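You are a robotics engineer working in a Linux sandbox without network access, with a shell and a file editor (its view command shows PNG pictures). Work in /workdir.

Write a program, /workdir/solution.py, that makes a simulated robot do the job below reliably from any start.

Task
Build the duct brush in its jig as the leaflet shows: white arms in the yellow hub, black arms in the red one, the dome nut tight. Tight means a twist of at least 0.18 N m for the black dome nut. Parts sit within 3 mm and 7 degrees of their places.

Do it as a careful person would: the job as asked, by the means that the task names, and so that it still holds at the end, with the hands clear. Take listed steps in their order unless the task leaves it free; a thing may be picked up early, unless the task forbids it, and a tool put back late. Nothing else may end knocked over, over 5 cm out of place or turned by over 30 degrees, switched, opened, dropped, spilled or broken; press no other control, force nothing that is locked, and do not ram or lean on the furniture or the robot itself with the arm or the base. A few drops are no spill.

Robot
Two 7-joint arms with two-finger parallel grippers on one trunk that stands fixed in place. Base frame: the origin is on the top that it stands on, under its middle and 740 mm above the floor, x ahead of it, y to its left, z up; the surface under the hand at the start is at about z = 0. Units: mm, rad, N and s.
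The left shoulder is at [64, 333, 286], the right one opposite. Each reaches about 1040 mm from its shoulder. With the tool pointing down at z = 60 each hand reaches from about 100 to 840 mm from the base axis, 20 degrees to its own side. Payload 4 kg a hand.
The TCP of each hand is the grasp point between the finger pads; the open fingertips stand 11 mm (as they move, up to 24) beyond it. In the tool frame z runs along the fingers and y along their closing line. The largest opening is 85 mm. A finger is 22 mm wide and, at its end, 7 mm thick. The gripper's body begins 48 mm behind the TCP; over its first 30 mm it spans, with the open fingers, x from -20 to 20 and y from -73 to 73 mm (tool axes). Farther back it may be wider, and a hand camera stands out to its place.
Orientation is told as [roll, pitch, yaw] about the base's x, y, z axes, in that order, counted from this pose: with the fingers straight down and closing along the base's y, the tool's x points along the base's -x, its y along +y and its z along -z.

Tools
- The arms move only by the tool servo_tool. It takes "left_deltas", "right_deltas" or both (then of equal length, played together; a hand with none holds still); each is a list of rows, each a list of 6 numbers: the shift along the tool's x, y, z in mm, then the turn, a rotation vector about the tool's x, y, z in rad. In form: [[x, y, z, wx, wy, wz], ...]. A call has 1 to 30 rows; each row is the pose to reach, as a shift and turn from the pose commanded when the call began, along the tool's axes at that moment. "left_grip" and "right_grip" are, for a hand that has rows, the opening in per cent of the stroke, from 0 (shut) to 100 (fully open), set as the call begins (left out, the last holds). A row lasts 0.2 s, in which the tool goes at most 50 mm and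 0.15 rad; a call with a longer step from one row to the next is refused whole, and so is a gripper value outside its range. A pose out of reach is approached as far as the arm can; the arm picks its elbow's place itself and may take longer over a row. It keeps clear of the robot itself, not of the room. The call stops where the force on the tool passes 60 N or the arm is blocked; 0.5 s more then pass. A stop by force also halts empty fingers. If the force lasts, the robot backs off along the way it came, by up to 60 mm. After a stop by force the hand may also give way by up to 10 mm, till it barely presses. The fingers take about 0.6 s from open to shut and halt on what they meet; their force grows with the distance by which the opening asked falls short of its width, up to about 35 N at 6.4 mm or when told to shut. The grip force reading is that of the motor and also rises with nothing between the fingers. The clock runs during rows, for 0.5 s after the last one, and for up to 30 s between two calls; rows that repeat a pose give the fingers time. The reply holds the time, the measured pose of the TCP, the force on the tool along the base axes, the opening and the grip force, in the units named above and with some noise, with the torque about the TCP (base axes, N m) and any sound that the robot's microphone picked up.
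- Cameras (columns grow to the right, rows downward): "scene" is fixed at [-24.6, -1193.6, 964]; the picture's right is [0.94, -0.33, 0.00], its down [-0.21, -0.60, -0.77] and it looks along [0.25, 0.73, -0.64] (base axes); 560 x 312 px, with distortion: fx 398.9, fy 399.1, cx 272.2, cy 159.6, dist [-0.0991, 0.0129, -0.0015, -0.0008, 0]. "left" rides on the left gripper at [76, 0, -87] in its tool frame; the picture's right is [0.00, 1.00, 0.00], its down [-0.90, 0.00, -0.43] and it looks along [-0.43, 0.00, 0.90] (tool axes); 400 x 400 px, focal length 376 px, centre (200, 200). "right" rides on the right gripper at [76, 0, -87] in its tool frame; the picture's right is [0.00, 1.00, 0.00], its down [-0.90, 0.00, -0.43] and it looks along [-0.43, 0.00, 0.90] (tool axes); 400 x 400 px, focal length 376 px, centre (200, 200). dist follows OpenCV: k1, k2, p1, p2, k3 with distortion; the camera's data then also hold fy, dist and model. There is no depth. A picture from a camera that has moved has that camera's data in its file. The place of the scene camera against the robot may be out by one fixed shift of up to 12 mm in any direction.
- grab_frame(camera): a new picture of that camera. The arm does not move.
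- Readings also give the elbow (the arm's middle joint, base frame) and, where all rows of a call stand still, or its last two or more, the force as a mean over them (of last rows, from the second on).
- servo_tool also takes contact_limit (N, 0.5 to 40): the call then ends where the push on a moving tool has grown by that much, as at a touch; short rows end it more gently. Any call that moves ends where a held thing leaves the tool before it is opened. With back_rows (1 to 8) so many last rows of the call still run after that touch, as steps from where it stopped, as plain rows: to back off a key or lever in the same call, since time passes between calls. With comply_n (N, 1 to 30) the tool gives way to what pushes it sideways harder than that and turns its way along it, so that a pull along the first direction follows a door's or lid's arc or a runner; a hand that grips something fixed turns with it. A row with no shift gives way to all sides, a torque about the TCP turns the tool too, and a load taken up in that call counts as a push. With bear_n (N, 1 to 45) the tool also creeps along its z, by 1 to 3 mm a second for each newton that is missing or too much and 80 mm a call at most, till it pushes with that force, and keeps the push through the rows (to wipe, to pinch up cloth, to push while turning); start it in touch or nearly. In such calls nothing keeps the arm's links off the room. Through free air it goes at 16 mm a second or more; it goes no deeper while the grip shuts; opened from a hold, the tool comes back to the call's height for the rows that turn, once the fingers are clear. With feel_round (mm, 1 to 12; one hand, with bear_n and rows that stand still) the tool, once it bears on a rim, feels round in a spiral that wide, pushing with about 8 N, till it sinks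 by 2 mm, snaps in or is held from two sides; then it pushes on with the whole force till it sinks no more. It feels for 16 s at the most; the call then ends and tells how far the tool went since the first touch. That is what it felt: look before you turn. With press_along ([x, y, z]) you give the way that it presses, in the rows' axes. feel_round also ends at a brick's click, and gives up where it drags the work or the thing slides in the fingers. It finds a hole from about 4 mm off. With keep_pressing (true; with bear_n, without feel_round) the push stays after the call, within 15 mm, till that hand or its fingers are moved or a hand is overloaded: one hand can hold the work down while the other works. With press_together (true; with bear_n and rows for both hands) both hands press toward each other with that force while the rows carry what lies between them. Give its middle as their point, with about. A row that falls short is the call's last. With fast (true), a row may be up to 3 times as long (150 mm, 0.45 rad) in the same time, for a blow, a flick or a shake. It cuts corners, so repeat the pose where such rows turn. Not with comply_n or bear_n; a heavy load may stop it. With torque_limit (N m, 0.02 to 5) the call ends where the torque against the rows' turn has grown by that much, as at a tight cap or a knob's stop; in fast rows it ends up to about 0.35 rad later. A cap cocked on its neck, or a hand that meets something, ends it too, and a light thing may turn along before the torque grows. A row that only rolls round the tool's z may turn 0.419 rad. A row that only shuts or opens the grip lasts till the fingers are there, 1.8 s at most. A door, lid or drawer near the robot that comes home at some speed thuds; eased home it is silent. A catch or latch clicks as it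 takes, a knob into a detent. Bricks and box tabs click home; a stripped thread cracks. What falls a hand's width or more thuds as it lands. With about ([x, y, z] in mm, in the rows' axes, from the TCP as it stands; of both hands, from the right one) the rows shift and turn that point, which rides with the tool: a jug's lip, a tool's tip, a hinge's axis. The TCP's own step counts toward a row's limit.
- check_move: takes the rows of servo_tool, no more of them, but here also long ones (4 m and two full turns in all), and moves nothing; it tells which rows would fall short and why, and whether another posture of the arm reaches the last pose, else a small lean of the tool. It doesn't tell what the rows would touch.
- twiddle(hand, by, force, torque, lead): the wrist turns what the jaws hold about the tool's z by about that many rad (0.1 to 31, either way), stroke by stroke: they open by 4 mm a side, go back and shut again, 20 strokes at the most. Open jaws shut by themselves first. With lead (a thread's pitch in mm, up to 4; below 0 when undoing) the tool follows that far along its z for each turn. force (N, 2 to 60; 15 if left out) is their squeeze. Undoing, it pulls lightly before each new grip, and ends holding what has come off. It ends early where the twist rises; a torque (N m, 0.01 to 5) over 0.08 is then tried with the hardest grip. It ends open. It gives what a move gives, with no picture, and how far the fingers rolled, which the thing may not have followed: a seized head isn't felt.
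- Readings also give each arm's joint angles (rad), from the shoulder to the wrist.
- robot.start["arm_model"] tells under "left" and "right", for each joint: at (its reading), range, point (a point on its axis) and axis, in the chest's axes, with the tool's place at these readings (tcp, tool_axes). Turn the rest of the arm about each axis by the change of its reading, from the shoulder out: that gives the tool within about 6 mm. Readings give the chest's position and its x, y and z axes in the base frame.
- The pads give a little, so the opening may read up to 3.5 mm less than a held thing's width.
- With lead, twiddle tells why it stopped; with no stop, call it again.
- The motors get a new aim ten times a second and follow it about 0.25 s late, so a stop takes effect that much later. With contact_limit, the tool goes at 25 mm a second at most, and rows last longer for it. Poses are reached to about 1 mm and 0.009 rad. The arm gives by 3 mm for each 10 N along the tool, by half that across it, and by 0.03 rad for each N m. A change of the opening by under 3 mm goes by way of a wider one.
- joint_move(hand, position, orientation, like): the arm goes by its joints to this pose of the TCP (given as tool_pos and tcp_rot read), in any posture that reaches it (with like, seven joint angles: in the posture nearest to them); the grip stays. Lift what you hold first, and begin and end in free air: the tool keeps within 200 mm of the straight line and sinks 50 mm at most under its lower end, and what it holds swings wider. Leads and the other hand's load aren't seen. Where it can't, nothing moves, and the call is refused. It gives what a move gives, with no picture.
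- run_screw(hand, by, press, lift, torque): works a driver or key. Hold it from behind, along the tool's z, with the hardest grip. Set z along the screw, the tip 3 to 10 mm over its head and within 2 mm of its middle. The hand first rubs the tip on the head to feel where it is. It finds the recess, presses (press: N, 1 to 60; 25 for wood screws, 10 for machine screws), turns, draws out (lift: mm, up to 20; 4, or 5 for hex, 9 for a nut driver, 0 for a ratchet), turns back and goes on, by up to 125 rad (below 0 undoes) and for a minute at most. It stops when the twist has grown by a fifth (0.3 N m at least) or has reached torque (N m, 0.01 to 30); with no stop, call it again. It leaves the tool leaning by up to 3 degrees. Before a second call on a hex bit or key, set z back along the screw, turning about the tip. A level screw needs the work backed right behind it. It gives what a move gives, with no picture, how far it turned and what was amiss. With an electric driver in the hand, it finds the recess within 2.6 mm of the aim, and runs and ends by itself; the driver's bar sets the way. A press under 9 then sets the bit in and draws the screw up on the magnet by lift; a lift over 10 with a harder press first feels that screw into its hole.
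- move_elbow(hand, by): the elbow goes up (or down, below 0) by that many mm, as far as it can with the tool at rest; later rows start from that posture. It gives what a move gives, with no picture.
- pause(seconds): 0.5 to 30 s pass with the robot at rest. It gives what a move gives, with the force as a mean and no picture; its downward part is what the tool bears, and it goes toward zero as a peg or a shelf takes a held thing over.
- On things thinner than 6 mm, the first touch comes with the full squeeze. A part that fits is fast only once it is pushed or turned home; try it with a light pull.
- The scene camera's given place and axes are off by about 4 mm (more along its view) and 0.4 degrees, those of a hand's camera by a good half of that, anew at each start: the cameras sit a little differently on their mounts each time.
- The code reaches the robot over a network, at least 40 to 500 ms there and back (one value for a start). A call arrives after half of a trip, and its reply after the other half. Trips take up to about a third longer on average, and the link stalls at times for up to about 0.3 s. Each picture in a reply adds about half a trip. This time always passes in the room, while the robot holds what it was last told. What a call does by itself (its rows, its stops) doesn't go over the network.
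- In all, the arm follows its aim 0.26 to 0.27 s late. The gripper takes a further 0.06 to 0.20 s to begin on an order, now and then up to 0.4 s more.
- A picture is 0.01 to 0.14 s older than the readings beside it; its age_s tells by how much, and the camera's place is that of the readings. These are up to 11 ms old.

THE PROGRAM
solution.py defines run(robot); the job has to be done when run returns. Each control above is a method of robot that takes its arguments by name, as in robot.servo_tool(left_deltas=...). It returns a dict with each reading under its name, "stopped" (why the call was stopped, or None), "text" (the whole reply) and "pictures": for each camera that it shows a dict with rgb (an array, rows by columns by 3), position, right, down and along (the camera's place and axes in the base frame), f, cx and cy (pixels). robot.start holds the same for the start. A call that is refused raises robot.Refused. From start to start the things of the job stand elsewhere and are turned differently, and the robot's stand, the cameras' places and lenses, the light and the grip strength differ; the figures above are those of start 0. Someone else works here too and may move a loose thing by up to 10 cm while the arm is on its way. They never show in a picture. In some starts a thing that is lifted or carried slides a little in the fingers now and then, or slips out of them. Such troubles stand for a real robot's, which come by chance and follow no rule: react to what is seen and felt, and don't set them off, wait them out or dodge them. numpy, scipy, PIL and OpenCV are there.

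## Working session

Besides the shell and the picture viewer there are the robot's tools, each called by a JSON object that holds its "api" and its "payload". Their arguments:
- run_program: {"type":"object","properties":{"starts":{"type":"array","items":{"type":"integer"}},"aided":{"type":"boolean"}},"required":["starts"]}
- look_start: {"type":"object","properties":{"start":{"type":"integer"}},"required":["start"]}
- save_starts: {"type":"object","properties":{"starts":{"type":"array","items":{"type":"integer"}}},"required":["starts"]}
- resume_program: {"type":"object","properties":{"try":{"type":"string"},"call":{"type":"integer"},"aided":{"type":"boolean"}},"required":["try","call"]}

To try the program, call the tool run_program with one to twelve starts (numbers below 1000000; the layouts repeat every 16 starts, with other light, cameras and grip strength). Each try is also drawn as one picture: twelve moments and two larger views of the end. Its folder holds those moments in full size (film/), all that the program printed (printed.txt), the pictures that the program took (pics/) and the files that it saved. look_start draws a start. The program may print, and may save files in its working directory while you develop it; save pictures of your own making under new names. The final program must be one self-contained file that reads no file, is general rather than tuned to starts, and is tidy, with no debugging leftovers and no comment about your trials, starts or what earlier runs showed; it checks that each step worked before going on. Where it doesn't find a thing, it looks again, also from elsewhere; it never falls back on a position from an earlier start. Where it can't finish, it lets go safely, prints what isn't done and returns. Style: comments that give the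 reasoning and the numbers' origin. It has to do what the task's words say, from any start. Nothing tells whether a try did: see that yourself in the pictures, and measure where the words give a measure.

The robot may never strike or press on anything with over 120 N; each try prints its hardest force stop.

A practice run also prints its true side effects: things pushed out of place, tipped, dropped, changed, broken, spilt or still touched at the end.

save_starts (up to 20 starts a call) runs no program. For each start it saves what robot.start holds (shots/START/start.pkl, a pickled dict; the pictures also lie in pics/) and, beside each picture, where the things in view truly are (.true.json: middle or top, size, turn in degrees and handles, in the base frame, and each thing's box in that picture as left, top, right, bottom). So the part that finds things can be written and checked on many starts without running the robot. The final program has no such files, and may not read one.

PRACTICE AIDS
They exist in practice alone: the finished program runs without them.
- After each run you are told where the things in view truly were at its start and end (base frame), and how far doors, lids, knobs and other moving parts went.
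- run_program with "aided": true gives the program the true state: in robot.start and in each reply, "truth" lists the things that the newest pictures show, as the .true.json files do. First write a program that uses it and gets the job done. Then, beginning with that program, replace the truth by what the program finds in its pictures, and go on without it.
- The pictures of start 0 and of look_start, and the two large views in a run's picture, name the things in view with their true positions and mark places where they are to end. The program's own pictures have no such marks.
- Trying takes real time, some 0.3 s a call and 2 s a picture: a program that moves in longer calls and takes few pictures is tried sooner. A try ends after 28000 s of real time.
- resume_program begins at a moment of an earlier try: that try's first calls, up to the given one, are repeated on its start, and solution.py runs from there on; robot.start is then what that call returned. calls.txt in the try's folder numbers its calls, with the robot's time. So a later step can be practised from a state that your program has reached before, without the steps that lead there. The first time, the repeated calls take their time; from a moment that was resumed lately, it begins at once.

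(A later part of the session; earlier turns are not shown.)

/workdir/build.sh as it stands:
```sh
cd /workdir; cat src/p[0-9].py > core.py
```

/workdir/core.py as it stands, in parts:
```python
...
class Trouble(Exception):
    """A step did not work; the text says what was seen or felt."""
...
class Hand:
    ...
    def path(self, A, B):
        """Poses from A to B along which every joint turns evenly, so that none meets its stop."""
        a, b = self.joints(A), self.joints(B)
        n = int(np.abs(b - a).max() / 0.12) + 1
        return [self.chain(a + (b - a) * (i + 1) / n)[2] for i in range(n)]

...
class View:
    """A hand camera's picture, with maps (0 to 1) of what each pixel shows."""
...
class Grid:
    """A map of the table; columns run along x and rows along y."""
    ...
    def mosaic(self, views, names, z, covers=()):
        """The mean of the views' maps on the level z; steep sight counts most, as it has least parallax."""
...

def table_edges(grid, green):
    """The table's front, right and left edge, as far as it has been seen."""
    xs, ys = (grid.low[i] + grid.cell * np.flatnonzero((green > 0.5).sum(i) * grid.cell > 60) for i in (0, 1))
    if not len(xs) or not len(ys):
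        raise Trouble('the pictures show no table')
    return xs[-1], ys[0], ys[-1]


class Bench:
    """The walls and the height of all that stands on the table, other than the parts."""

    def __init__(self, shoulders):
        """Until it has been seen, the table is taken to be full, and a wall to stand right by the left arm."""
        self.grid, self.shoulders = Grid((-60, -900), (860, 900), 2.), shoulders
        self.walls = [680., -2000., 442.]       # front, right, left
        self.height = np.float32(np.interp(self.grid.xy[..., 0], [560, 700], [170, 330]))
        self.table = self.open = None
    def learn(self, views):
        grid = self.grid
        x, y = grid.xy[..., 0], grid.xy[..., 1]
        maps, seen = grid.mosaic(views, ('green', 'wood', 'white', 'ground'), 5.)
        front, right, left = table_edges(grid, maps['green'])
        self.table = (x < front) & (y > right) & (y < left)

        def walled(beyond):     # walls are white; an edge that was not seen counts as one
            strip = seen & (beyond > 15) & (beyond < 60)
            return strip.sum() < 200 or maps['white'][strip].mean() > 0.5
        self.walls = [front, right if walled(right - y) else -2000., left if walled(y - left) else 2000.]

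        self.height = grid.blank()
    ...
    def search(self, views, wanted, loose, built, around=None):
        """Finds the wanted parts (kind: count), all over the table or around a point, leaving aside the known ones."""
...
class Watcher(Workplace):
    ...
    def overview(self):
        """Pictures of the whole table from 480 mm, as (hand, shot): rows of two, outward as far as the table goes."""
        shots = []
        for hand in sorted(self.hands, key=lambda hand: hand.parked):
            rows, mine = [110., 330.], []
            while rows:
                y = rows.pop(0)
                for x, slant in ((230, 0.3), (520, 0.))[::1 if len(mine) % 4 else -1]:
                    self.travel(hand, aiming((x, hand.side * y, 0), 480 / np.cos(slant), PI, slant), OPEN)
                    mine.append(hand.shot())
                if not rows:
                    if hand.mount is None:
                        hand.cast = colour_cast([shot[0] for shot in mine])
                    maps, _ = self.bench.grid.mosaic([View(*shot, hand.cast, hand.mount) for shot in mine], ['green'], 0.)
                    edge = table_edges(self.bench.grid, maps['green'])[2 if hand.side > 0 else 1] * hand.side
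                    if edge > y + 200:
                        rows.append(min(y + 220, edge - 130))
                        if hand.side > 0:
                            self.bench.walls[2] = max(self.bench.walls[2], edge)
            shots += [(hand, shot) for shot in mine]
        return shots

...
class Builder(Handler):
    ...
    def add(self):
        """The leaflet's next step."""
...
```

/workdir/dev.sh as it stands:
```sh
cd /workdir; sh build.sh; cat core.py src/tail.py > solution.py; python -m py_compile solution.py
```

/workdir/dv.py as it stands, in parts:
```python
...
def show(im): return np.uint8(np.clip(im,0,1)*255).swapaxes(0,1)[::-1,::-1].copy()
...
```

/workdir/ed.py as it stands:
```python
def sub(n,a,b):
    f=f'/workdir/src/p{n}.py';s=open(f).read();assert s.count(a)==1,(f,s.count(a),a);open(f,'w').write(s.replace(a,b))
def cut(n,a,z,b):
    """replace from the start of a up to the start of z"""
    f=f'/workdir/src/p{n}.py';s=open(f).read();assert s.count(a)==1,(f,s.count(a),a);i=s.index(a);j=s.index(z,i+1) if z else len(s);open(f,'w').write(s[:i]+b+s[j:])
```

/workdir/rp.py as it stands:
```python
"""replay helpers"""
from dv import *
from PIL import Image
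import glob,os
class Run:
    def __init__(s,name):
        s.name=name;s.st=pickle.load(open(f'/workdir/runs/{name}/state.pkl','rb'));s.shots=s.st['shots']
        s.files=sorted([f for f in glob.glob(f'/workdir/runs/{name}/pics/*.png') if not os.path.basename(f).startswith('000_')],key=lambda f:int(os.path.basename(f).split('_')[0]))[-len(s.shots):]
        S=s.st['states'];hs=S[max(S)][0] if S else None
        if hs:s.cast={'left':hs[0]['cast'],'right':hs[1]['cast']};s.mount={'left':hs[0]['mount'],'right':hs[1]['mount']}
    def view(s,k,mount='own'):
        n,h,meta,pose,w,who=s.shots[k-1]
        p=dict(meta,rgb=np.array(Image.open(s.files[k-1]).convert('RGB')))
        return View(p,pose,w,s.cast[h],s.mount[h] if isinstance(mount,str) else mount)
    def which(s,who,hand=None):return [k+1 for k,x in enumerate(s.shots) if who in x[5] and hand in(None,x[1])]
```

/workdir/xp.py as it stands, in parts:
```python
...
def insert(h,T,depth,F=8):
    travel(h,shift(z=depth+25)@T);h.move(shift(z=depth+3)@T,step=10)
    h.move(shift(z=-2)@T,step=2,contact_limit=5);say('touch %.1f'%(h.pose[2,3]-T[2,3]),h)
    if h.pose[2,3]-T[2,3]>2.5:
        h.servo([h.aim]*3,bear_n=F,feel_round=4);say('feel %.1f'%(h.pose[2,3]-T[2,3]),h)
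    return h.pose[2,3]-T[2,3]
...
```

View /workdir/runs/017_start5/film.png

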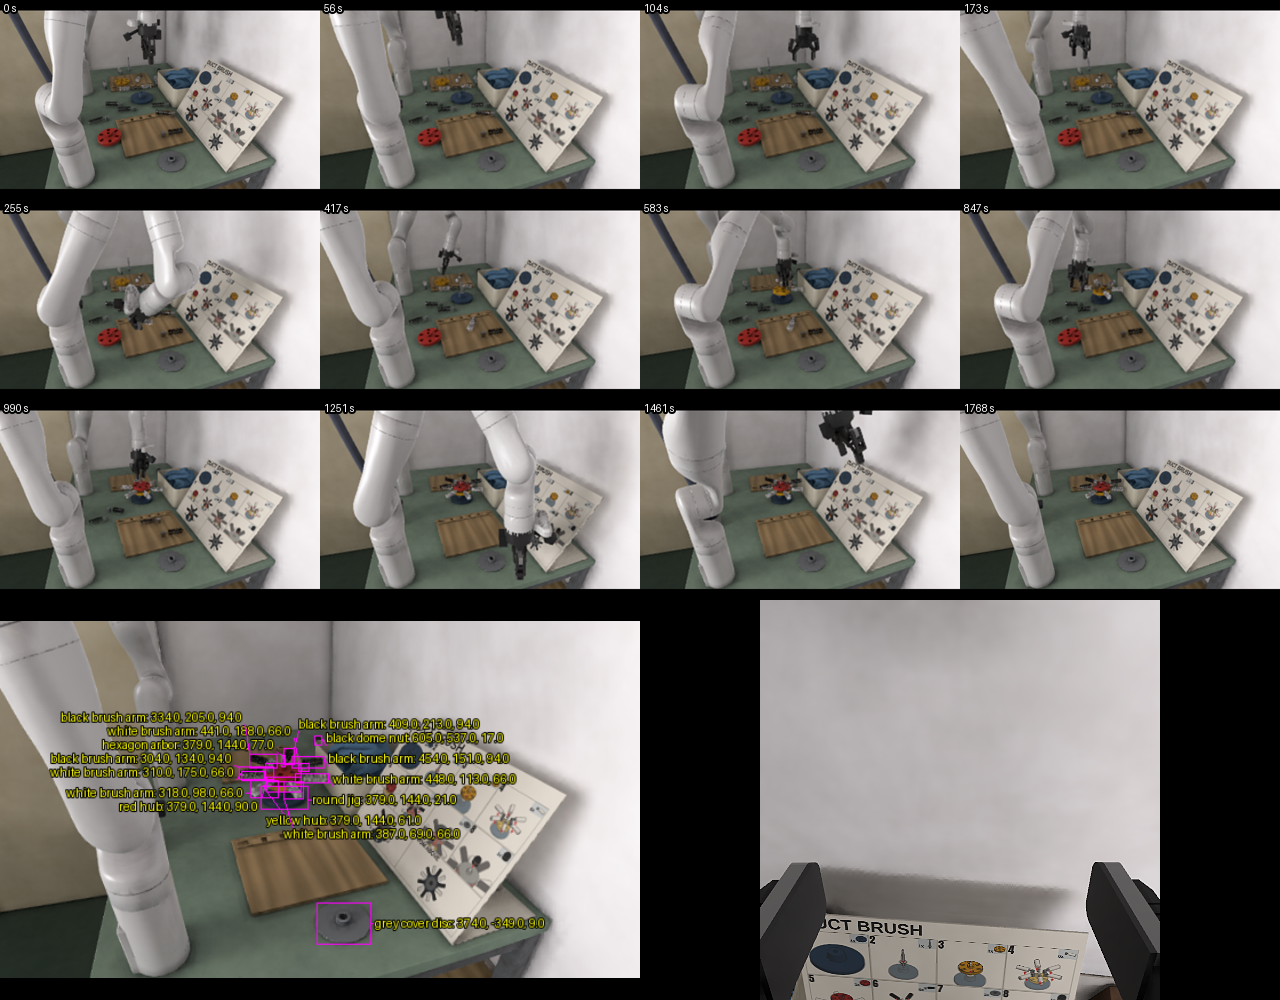

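```bash
cd /workdir && cat > v/t.py <<'E'
import sys; sys.path.insert(0,'/workdir')
from rp import *
ims=[]
for s in (5,0,1,3,13,14):
    R=Run(f'017_start{s}');ks=[k for k in R.which('overview') if R.shots[k-1][0]<60];V=[R.view(k) for k in ks]
    g=Grid((-60,-900),(860,900),2.)
    for v in V:
        for i,c in enumerate('rgb'):v.maps[c]=v.rgb[...,i]
    m,seen=g.mosaic(V,['r','g','b','green'],0.)
    im=np.dstack([m[c] for c in 'rgb'])*.5;t=R.st['bench']['table']
    im[t^ndimage.binary_erosion(t,iterations=2)]=(1,0,1)
    ims.append(show(im));print(s,len(V),g.xy[t].min(0),g.xy[t].max(0))
Image.fromarray(np.vstack([np.hstack(ims[i:i+2]) for i in (0,2,4)])).save('v/a.png')
E
OMP_NUM_THREADS=1 python v/t.py
```

```text
5 20 [ -60. -898.] [738. 750.]
0 12 [ -60. -718.] [692. 494.]
1 16 [ -60. -898.] [740. 646.]
3 14 [ -60. -898.] [740. 446.]
13 14 [ -60. -898.] [740. 448.]
14 18 [ -60. -898.] [738. 746.]
```

View /workdir/v/a.png

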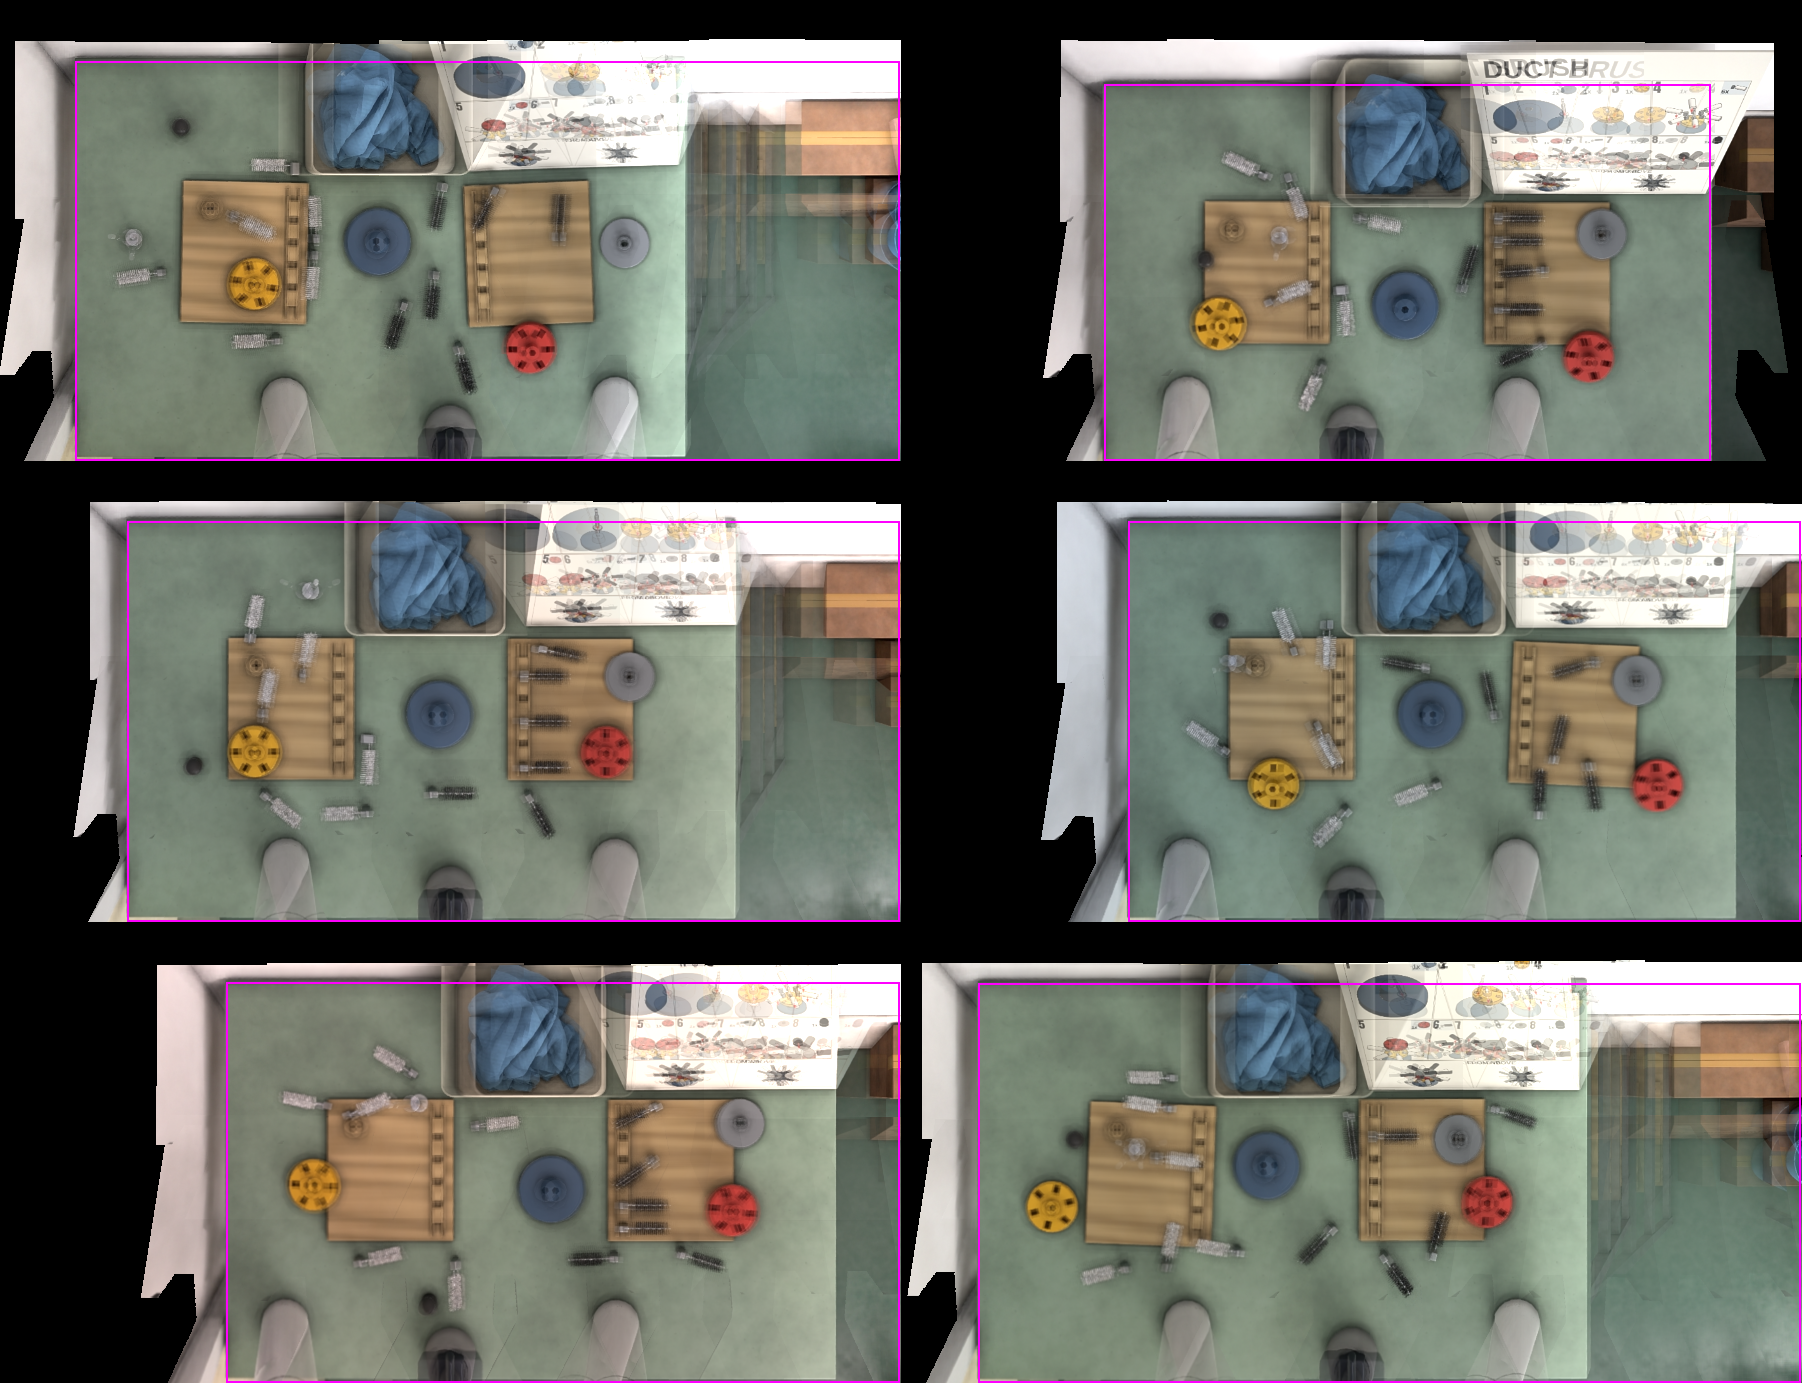

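```bash
cd /workdir && cat > v/t.py <<'E'
import sys; sys.path.insert(0,'/workdir')
from rp import *
g=Grid((-60,-900),(860,900),2.)
for name in sys.argv[1:]:
    R=Run(name);ks=[k for k in R.which('overview') if R.shots[k-1][0]<60];V=[R.view(k,None) for k in ks]
    m,seen=g.mosaic(V,['light','green'],0.)
    L=np.log(m['light']+.05);L=ndimage.uniform_filter1d(L,9,axis=1)
    d=(np.roll(L,-3,0)-np.roll(L,3,0))*(np.roll(seen,3,0)&np.roll(seen,-3,0))*-np.sign(g.xy[...,1])
    xs=(g.xy[0,:,0]>40)&(g.xy[0,:,0]<500);ys=g.xy[:,0,1]
    p=np.percentile(d[:,xs],25,axis=1)
    pk=[i for i in np.argsort(-p) if p[i]==p[max(0,i-8):i+9].max()][:4]
    print(name,'left',table_edges(g,m['green'])[2],[(int(ys[i]),round(float(p[i]),2)) for i in pk])
E
OMP_NUM_THREADS=1 python v/t.py $(cd runs; ls -d 017_* 016_*)
```

```text
016_start1 left 650.0 [(-576, 0.51), (-128, 0.02), (178, 0.02), (2, 0.02)]
016_start13 left 452.0 [(-772, 0.55), (464, 0.06), (8, 0.05), (30, 0.02)]
016_start2 left 552.0 [(-676, 0.49), (558, 0.07), (-226, 0.04), (-260, 0.03)]
016_start4 left 452.0 [(-774, 0.58), (442, 0.09), (466, 0.06), (24, 0.06)]
016_start6 left 652.0 [(-574, 0.69), (196, 0.07), (-264, 0.04), (6, 0.02)]
016_start8 left 550.0 [(-670, 0.65), (550, 0.04), (-222, 0.03), (-242, 0.02)]
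017_start0 left 498.0 [(-724, 0.77), (-276, 0.08), (-258, 0.07), (34, 0.07)]
017_start1 left 650.0 [(-576, 0.47), (-128, 0.02), (2, 0.02), (232, 0.02)]
017_start12 left 456.0 [(-766, 0.63), (446, 0.09), (4, 0.09), (-310, 0.04)]
017_start13 left 450.0 [(-764, 0.51), (6, 0.05), (468, 0.04), (442, 0.04)]
017_start14 left 748.0 [(-472, 0.49), (-262, 0.07), (740, 0.06), (264, 0.02)]
017_start2 left 554.0 [(-676, 0.49), (562, 0.05), (-226, 0.04), (338, 0.02)]
017_start3 left 446.0 [(-770, 0.52), (464, 0.06), (12, 0.05), (438, 0.04)]
017_start5 left 750.0 [(-472, 0.65), (-22, 0.16), (752, 0.14), (-276, 0.07)]
017_start6 left 650.0 [(-576, 0.59), (194, 0.08), (-264, 0.04), (-110, 0.02)]
017_start7 left 598.0 [(-622, 0.6), (592, 0.12), (-176, 0.12), (-198, 0.03)]
017_start8 left 548.0 [(-670, 0.58), (542, 0.05), (-222, 0.03), (342, 0.02)]
017_start9 left 646.0 [(-574, 0.48), (4, 0.02), (362, 0.02), (-832, 0.01)]
```

```bash
cd /workdir && python - <<'E'
from ed import *
cut(3,"def table_edges(grid, green):","class Bench",'''def table_edges(grid, views):
    """The table's front, right and left edge, as far as it has been seen."""
    maps, seen = grid.mosaic(views, ('green', 'light'), 0.)
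    xs, ys = (grid.low[i] + grid.cell * np.flatnonzero((maps['green'] > 0.5).sum(i) * grid.cell > 60) for i in (0, 1))
    if not len(xs) or not len(ys):
        raise Trouble('the pictures show no table')
    # The floor is green too, but darker by 0.45 or more (log); no other step of over 0.16 runs the table's whole depth.
    x, y = grid.xy[0, :, 0], grid.xy[:, 0, 1]
    light = ndimage.uniform_filter1d(np.log(maps['light'] + 0.05), 9, axis=1)
    step = (np.roll(light, 3, 0) - np.roll(light, -3, 0)) * np.roll(seen, 3, 0) * np.roll(seen, -3, 0)
    drops = y[np.percentile(step[:, (x > 40) & (x < 500)] * np.sign(y)[:, None], 25, axis=1) > 0.3]
    return xs[-1], max([ys[0], *drops[drops < 0]]), min([ys[-1], *drops[drops > 0]])


''')
sub(3,"maps, seen = grid.mosaic(views, ('green', 'wood', 'white', 'ground'), 5.)\n        front, right, left = table_edges(grid, maps['green'])","maps, seen = grid.mosaic(views, ('wood', 'white', 'ground'), 5.)\n        front, right, left = table_edges(grid, views)")
sub(5,'''                    maps, _ = self.bench.grid.mosaic([View(*shot, hand.cast, hand.mount) for shot in mine], ['green'], 0.)
                    edge = table_edges(self.bench.grid, maps['green'])[2 if hand.side > 0 else 1] * hand.side
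''','''                    views = [View(*shot, hand.cast, hand.mount) for shot in mine]
                    edge = table_edges(self.bench.grid, views)[2 if hand.side > 0 else 1] * hand.side
''')
E
sh dev.sh
cat > v/ms.py <<'E'
import re,sys,glob,numpy as np
np.set_printoptions(precision=1,suppress=True)
E=[]
for f in sorted(glob.glob(f'runs/{sys.argv[1]}*/log.txt')):
    seen=set()
    for l in open(f):
        m=re.search(r'\[(\d+) .*measure (\w+) \[(.*?)\] yaw (\S+) lean (\S+) sup (\S+) moved \[(.*?)\].*TRUE yaw (\S+) tilt (\d+) d \[(.*?)\]',l)
        if not m:continue
        d=np.array(m[10].split(),float);E.append((m[2],*d,float(m[6])))
        key=(m[2],tuple((np.array(m[3].split(),float)[:2]/20).round()))
        if (abs(d).max()>3.2 or abs(float(m[5])-int(m[9]))>5 or float(m[6])<.5) and key not in seen and abs(d).max()<25:
            seen.add(key);print(f[5:-8],m[1],m[2],np.array(m[3].split(),float),'lean',m[5],m[9],'sup',m[6],d)
for k in sorted({e[0] for e in E}):
    a=np.array([e[1:] for e in E if e[0]==k]);a=a[abs(a[:,:3]).max(1)<25];print(k,len(a),'mean',a.mean(0),'sd',a.std(0))
E
python v/ms.py 017
```

```text
017_start0 520 black [ 223.6 -358.3   16.5] lean 9.4 0 sup 0.73 [ 3.6  0.7 -7.5]
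017_start0 749 black [ 200.3 -371.8   17.2] lean 8.5 0 sup 0.61 [ 4.3  1.2 -6.8]
017_start13 110 black [ 473.2 -378.9   15.8] lean 9.6 0 sup 0.68 [-1.8 -5.9 -8.2]
017_start13 416 black [ 192.5 -287.8    8.9] lean 8.2 0 sup 0.57 [-2.5 -1.8 -6.1]
017_start13 432 black [399.9 102.5  21.9] lean 0.0 0 sup 0.66 [-0.1 -3.5 -2.1]
017_start13 460 black [ 255.7 -381.6   20. ] lean 6.7 0 sup 0.59 [-0.3  3.4 -4. ]
017_start13 648 black [ 190.9 -497.1   10.3] lean 5.0 0 sup 0.54 [-1.1  1.9 -4.7]
017_start13 669 black [ 199.3 -526.3   11.1] lean 88.9 90 sup 0.54 [-1.7 -0.3 -4.9]
017_start14 276 white [335.7 -98.9  22.8] lean 0.0 0 sup 0.73 [-3.3  0.1 -1.2]
017_start2 541 black [ 476.  -285.5   27.3] lean 6.3 0 sup 0.53 [ 0.  -0.5  3.3]
017_start2 616 black [663.5 274.7   6.1] lean 12.0 0 sup 0.63 [-4.5  3.7 -8.9]
017_start2 631 black [644.5 295.   11.6] lean 4.4 0 sup 0.59 [-1.5  3.  -3.4]
017_start7 471 black [ 475.  -234.3   27.2] lean 4.8 0 sup 0.47 [-1.   0.7  3.2]
017_start7 487 black [ 457.7 -258.4   27.7] lean 5.8 0 sup 0.45 [-1.3  0.6  3.7]
017_start8 251 black [ 240.5 -100.1   11.3] lean 5.4 0 sup 0.60 [ 1.5 -3.1 -3.7]
017_start8 494 black [ 204.4 -401.8   11.1] lean 5.1 0 sup 0.52 [ 0.4  1.2 -3.9]
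017_start9 103 black [ 455.7 -115.3   15.5] lean 0.0 8 sup 0.54 [-3.3  1.7 -5.5]
017_start9 537 black [ 194.3 -226.    27.2] lean 5.7 0 sup 0.57 [1.3 2.  3.2]
arbor 12 mean [ 0.2 -0.1 -0.8  0.9] sd [0.8 0.6 0.3 0.1]
black 126 mean [ 0.5  0.3 -2.   0.6] sd [1.9 1.4 2.9 0.1]
disc 1 mean [-1.3 -0.8 -0.8  0.8] sd [0. 0. 0. 0.]
jig 2 mean [ 1.1 -0.3 -0.4  0.9] sd [0.1 0.  0.2 0. ]
nut 1 mean [ 0.2  0.1 -0.5  0.7] sd [0. 0. 0. 0.]
red 18 mean [-0.4 -0.1 -0.1  0.9] sd [0.8 0.7 0.2 0. ]
white 93 mean [-0.1 -0.3 -0.2  0.8] sd [1.2 1.  0.6 0.1]
yellow 16 mean [-0.1 -0.  -0.   0.9] sd [0.9 0.7 0.3 0. ]
```

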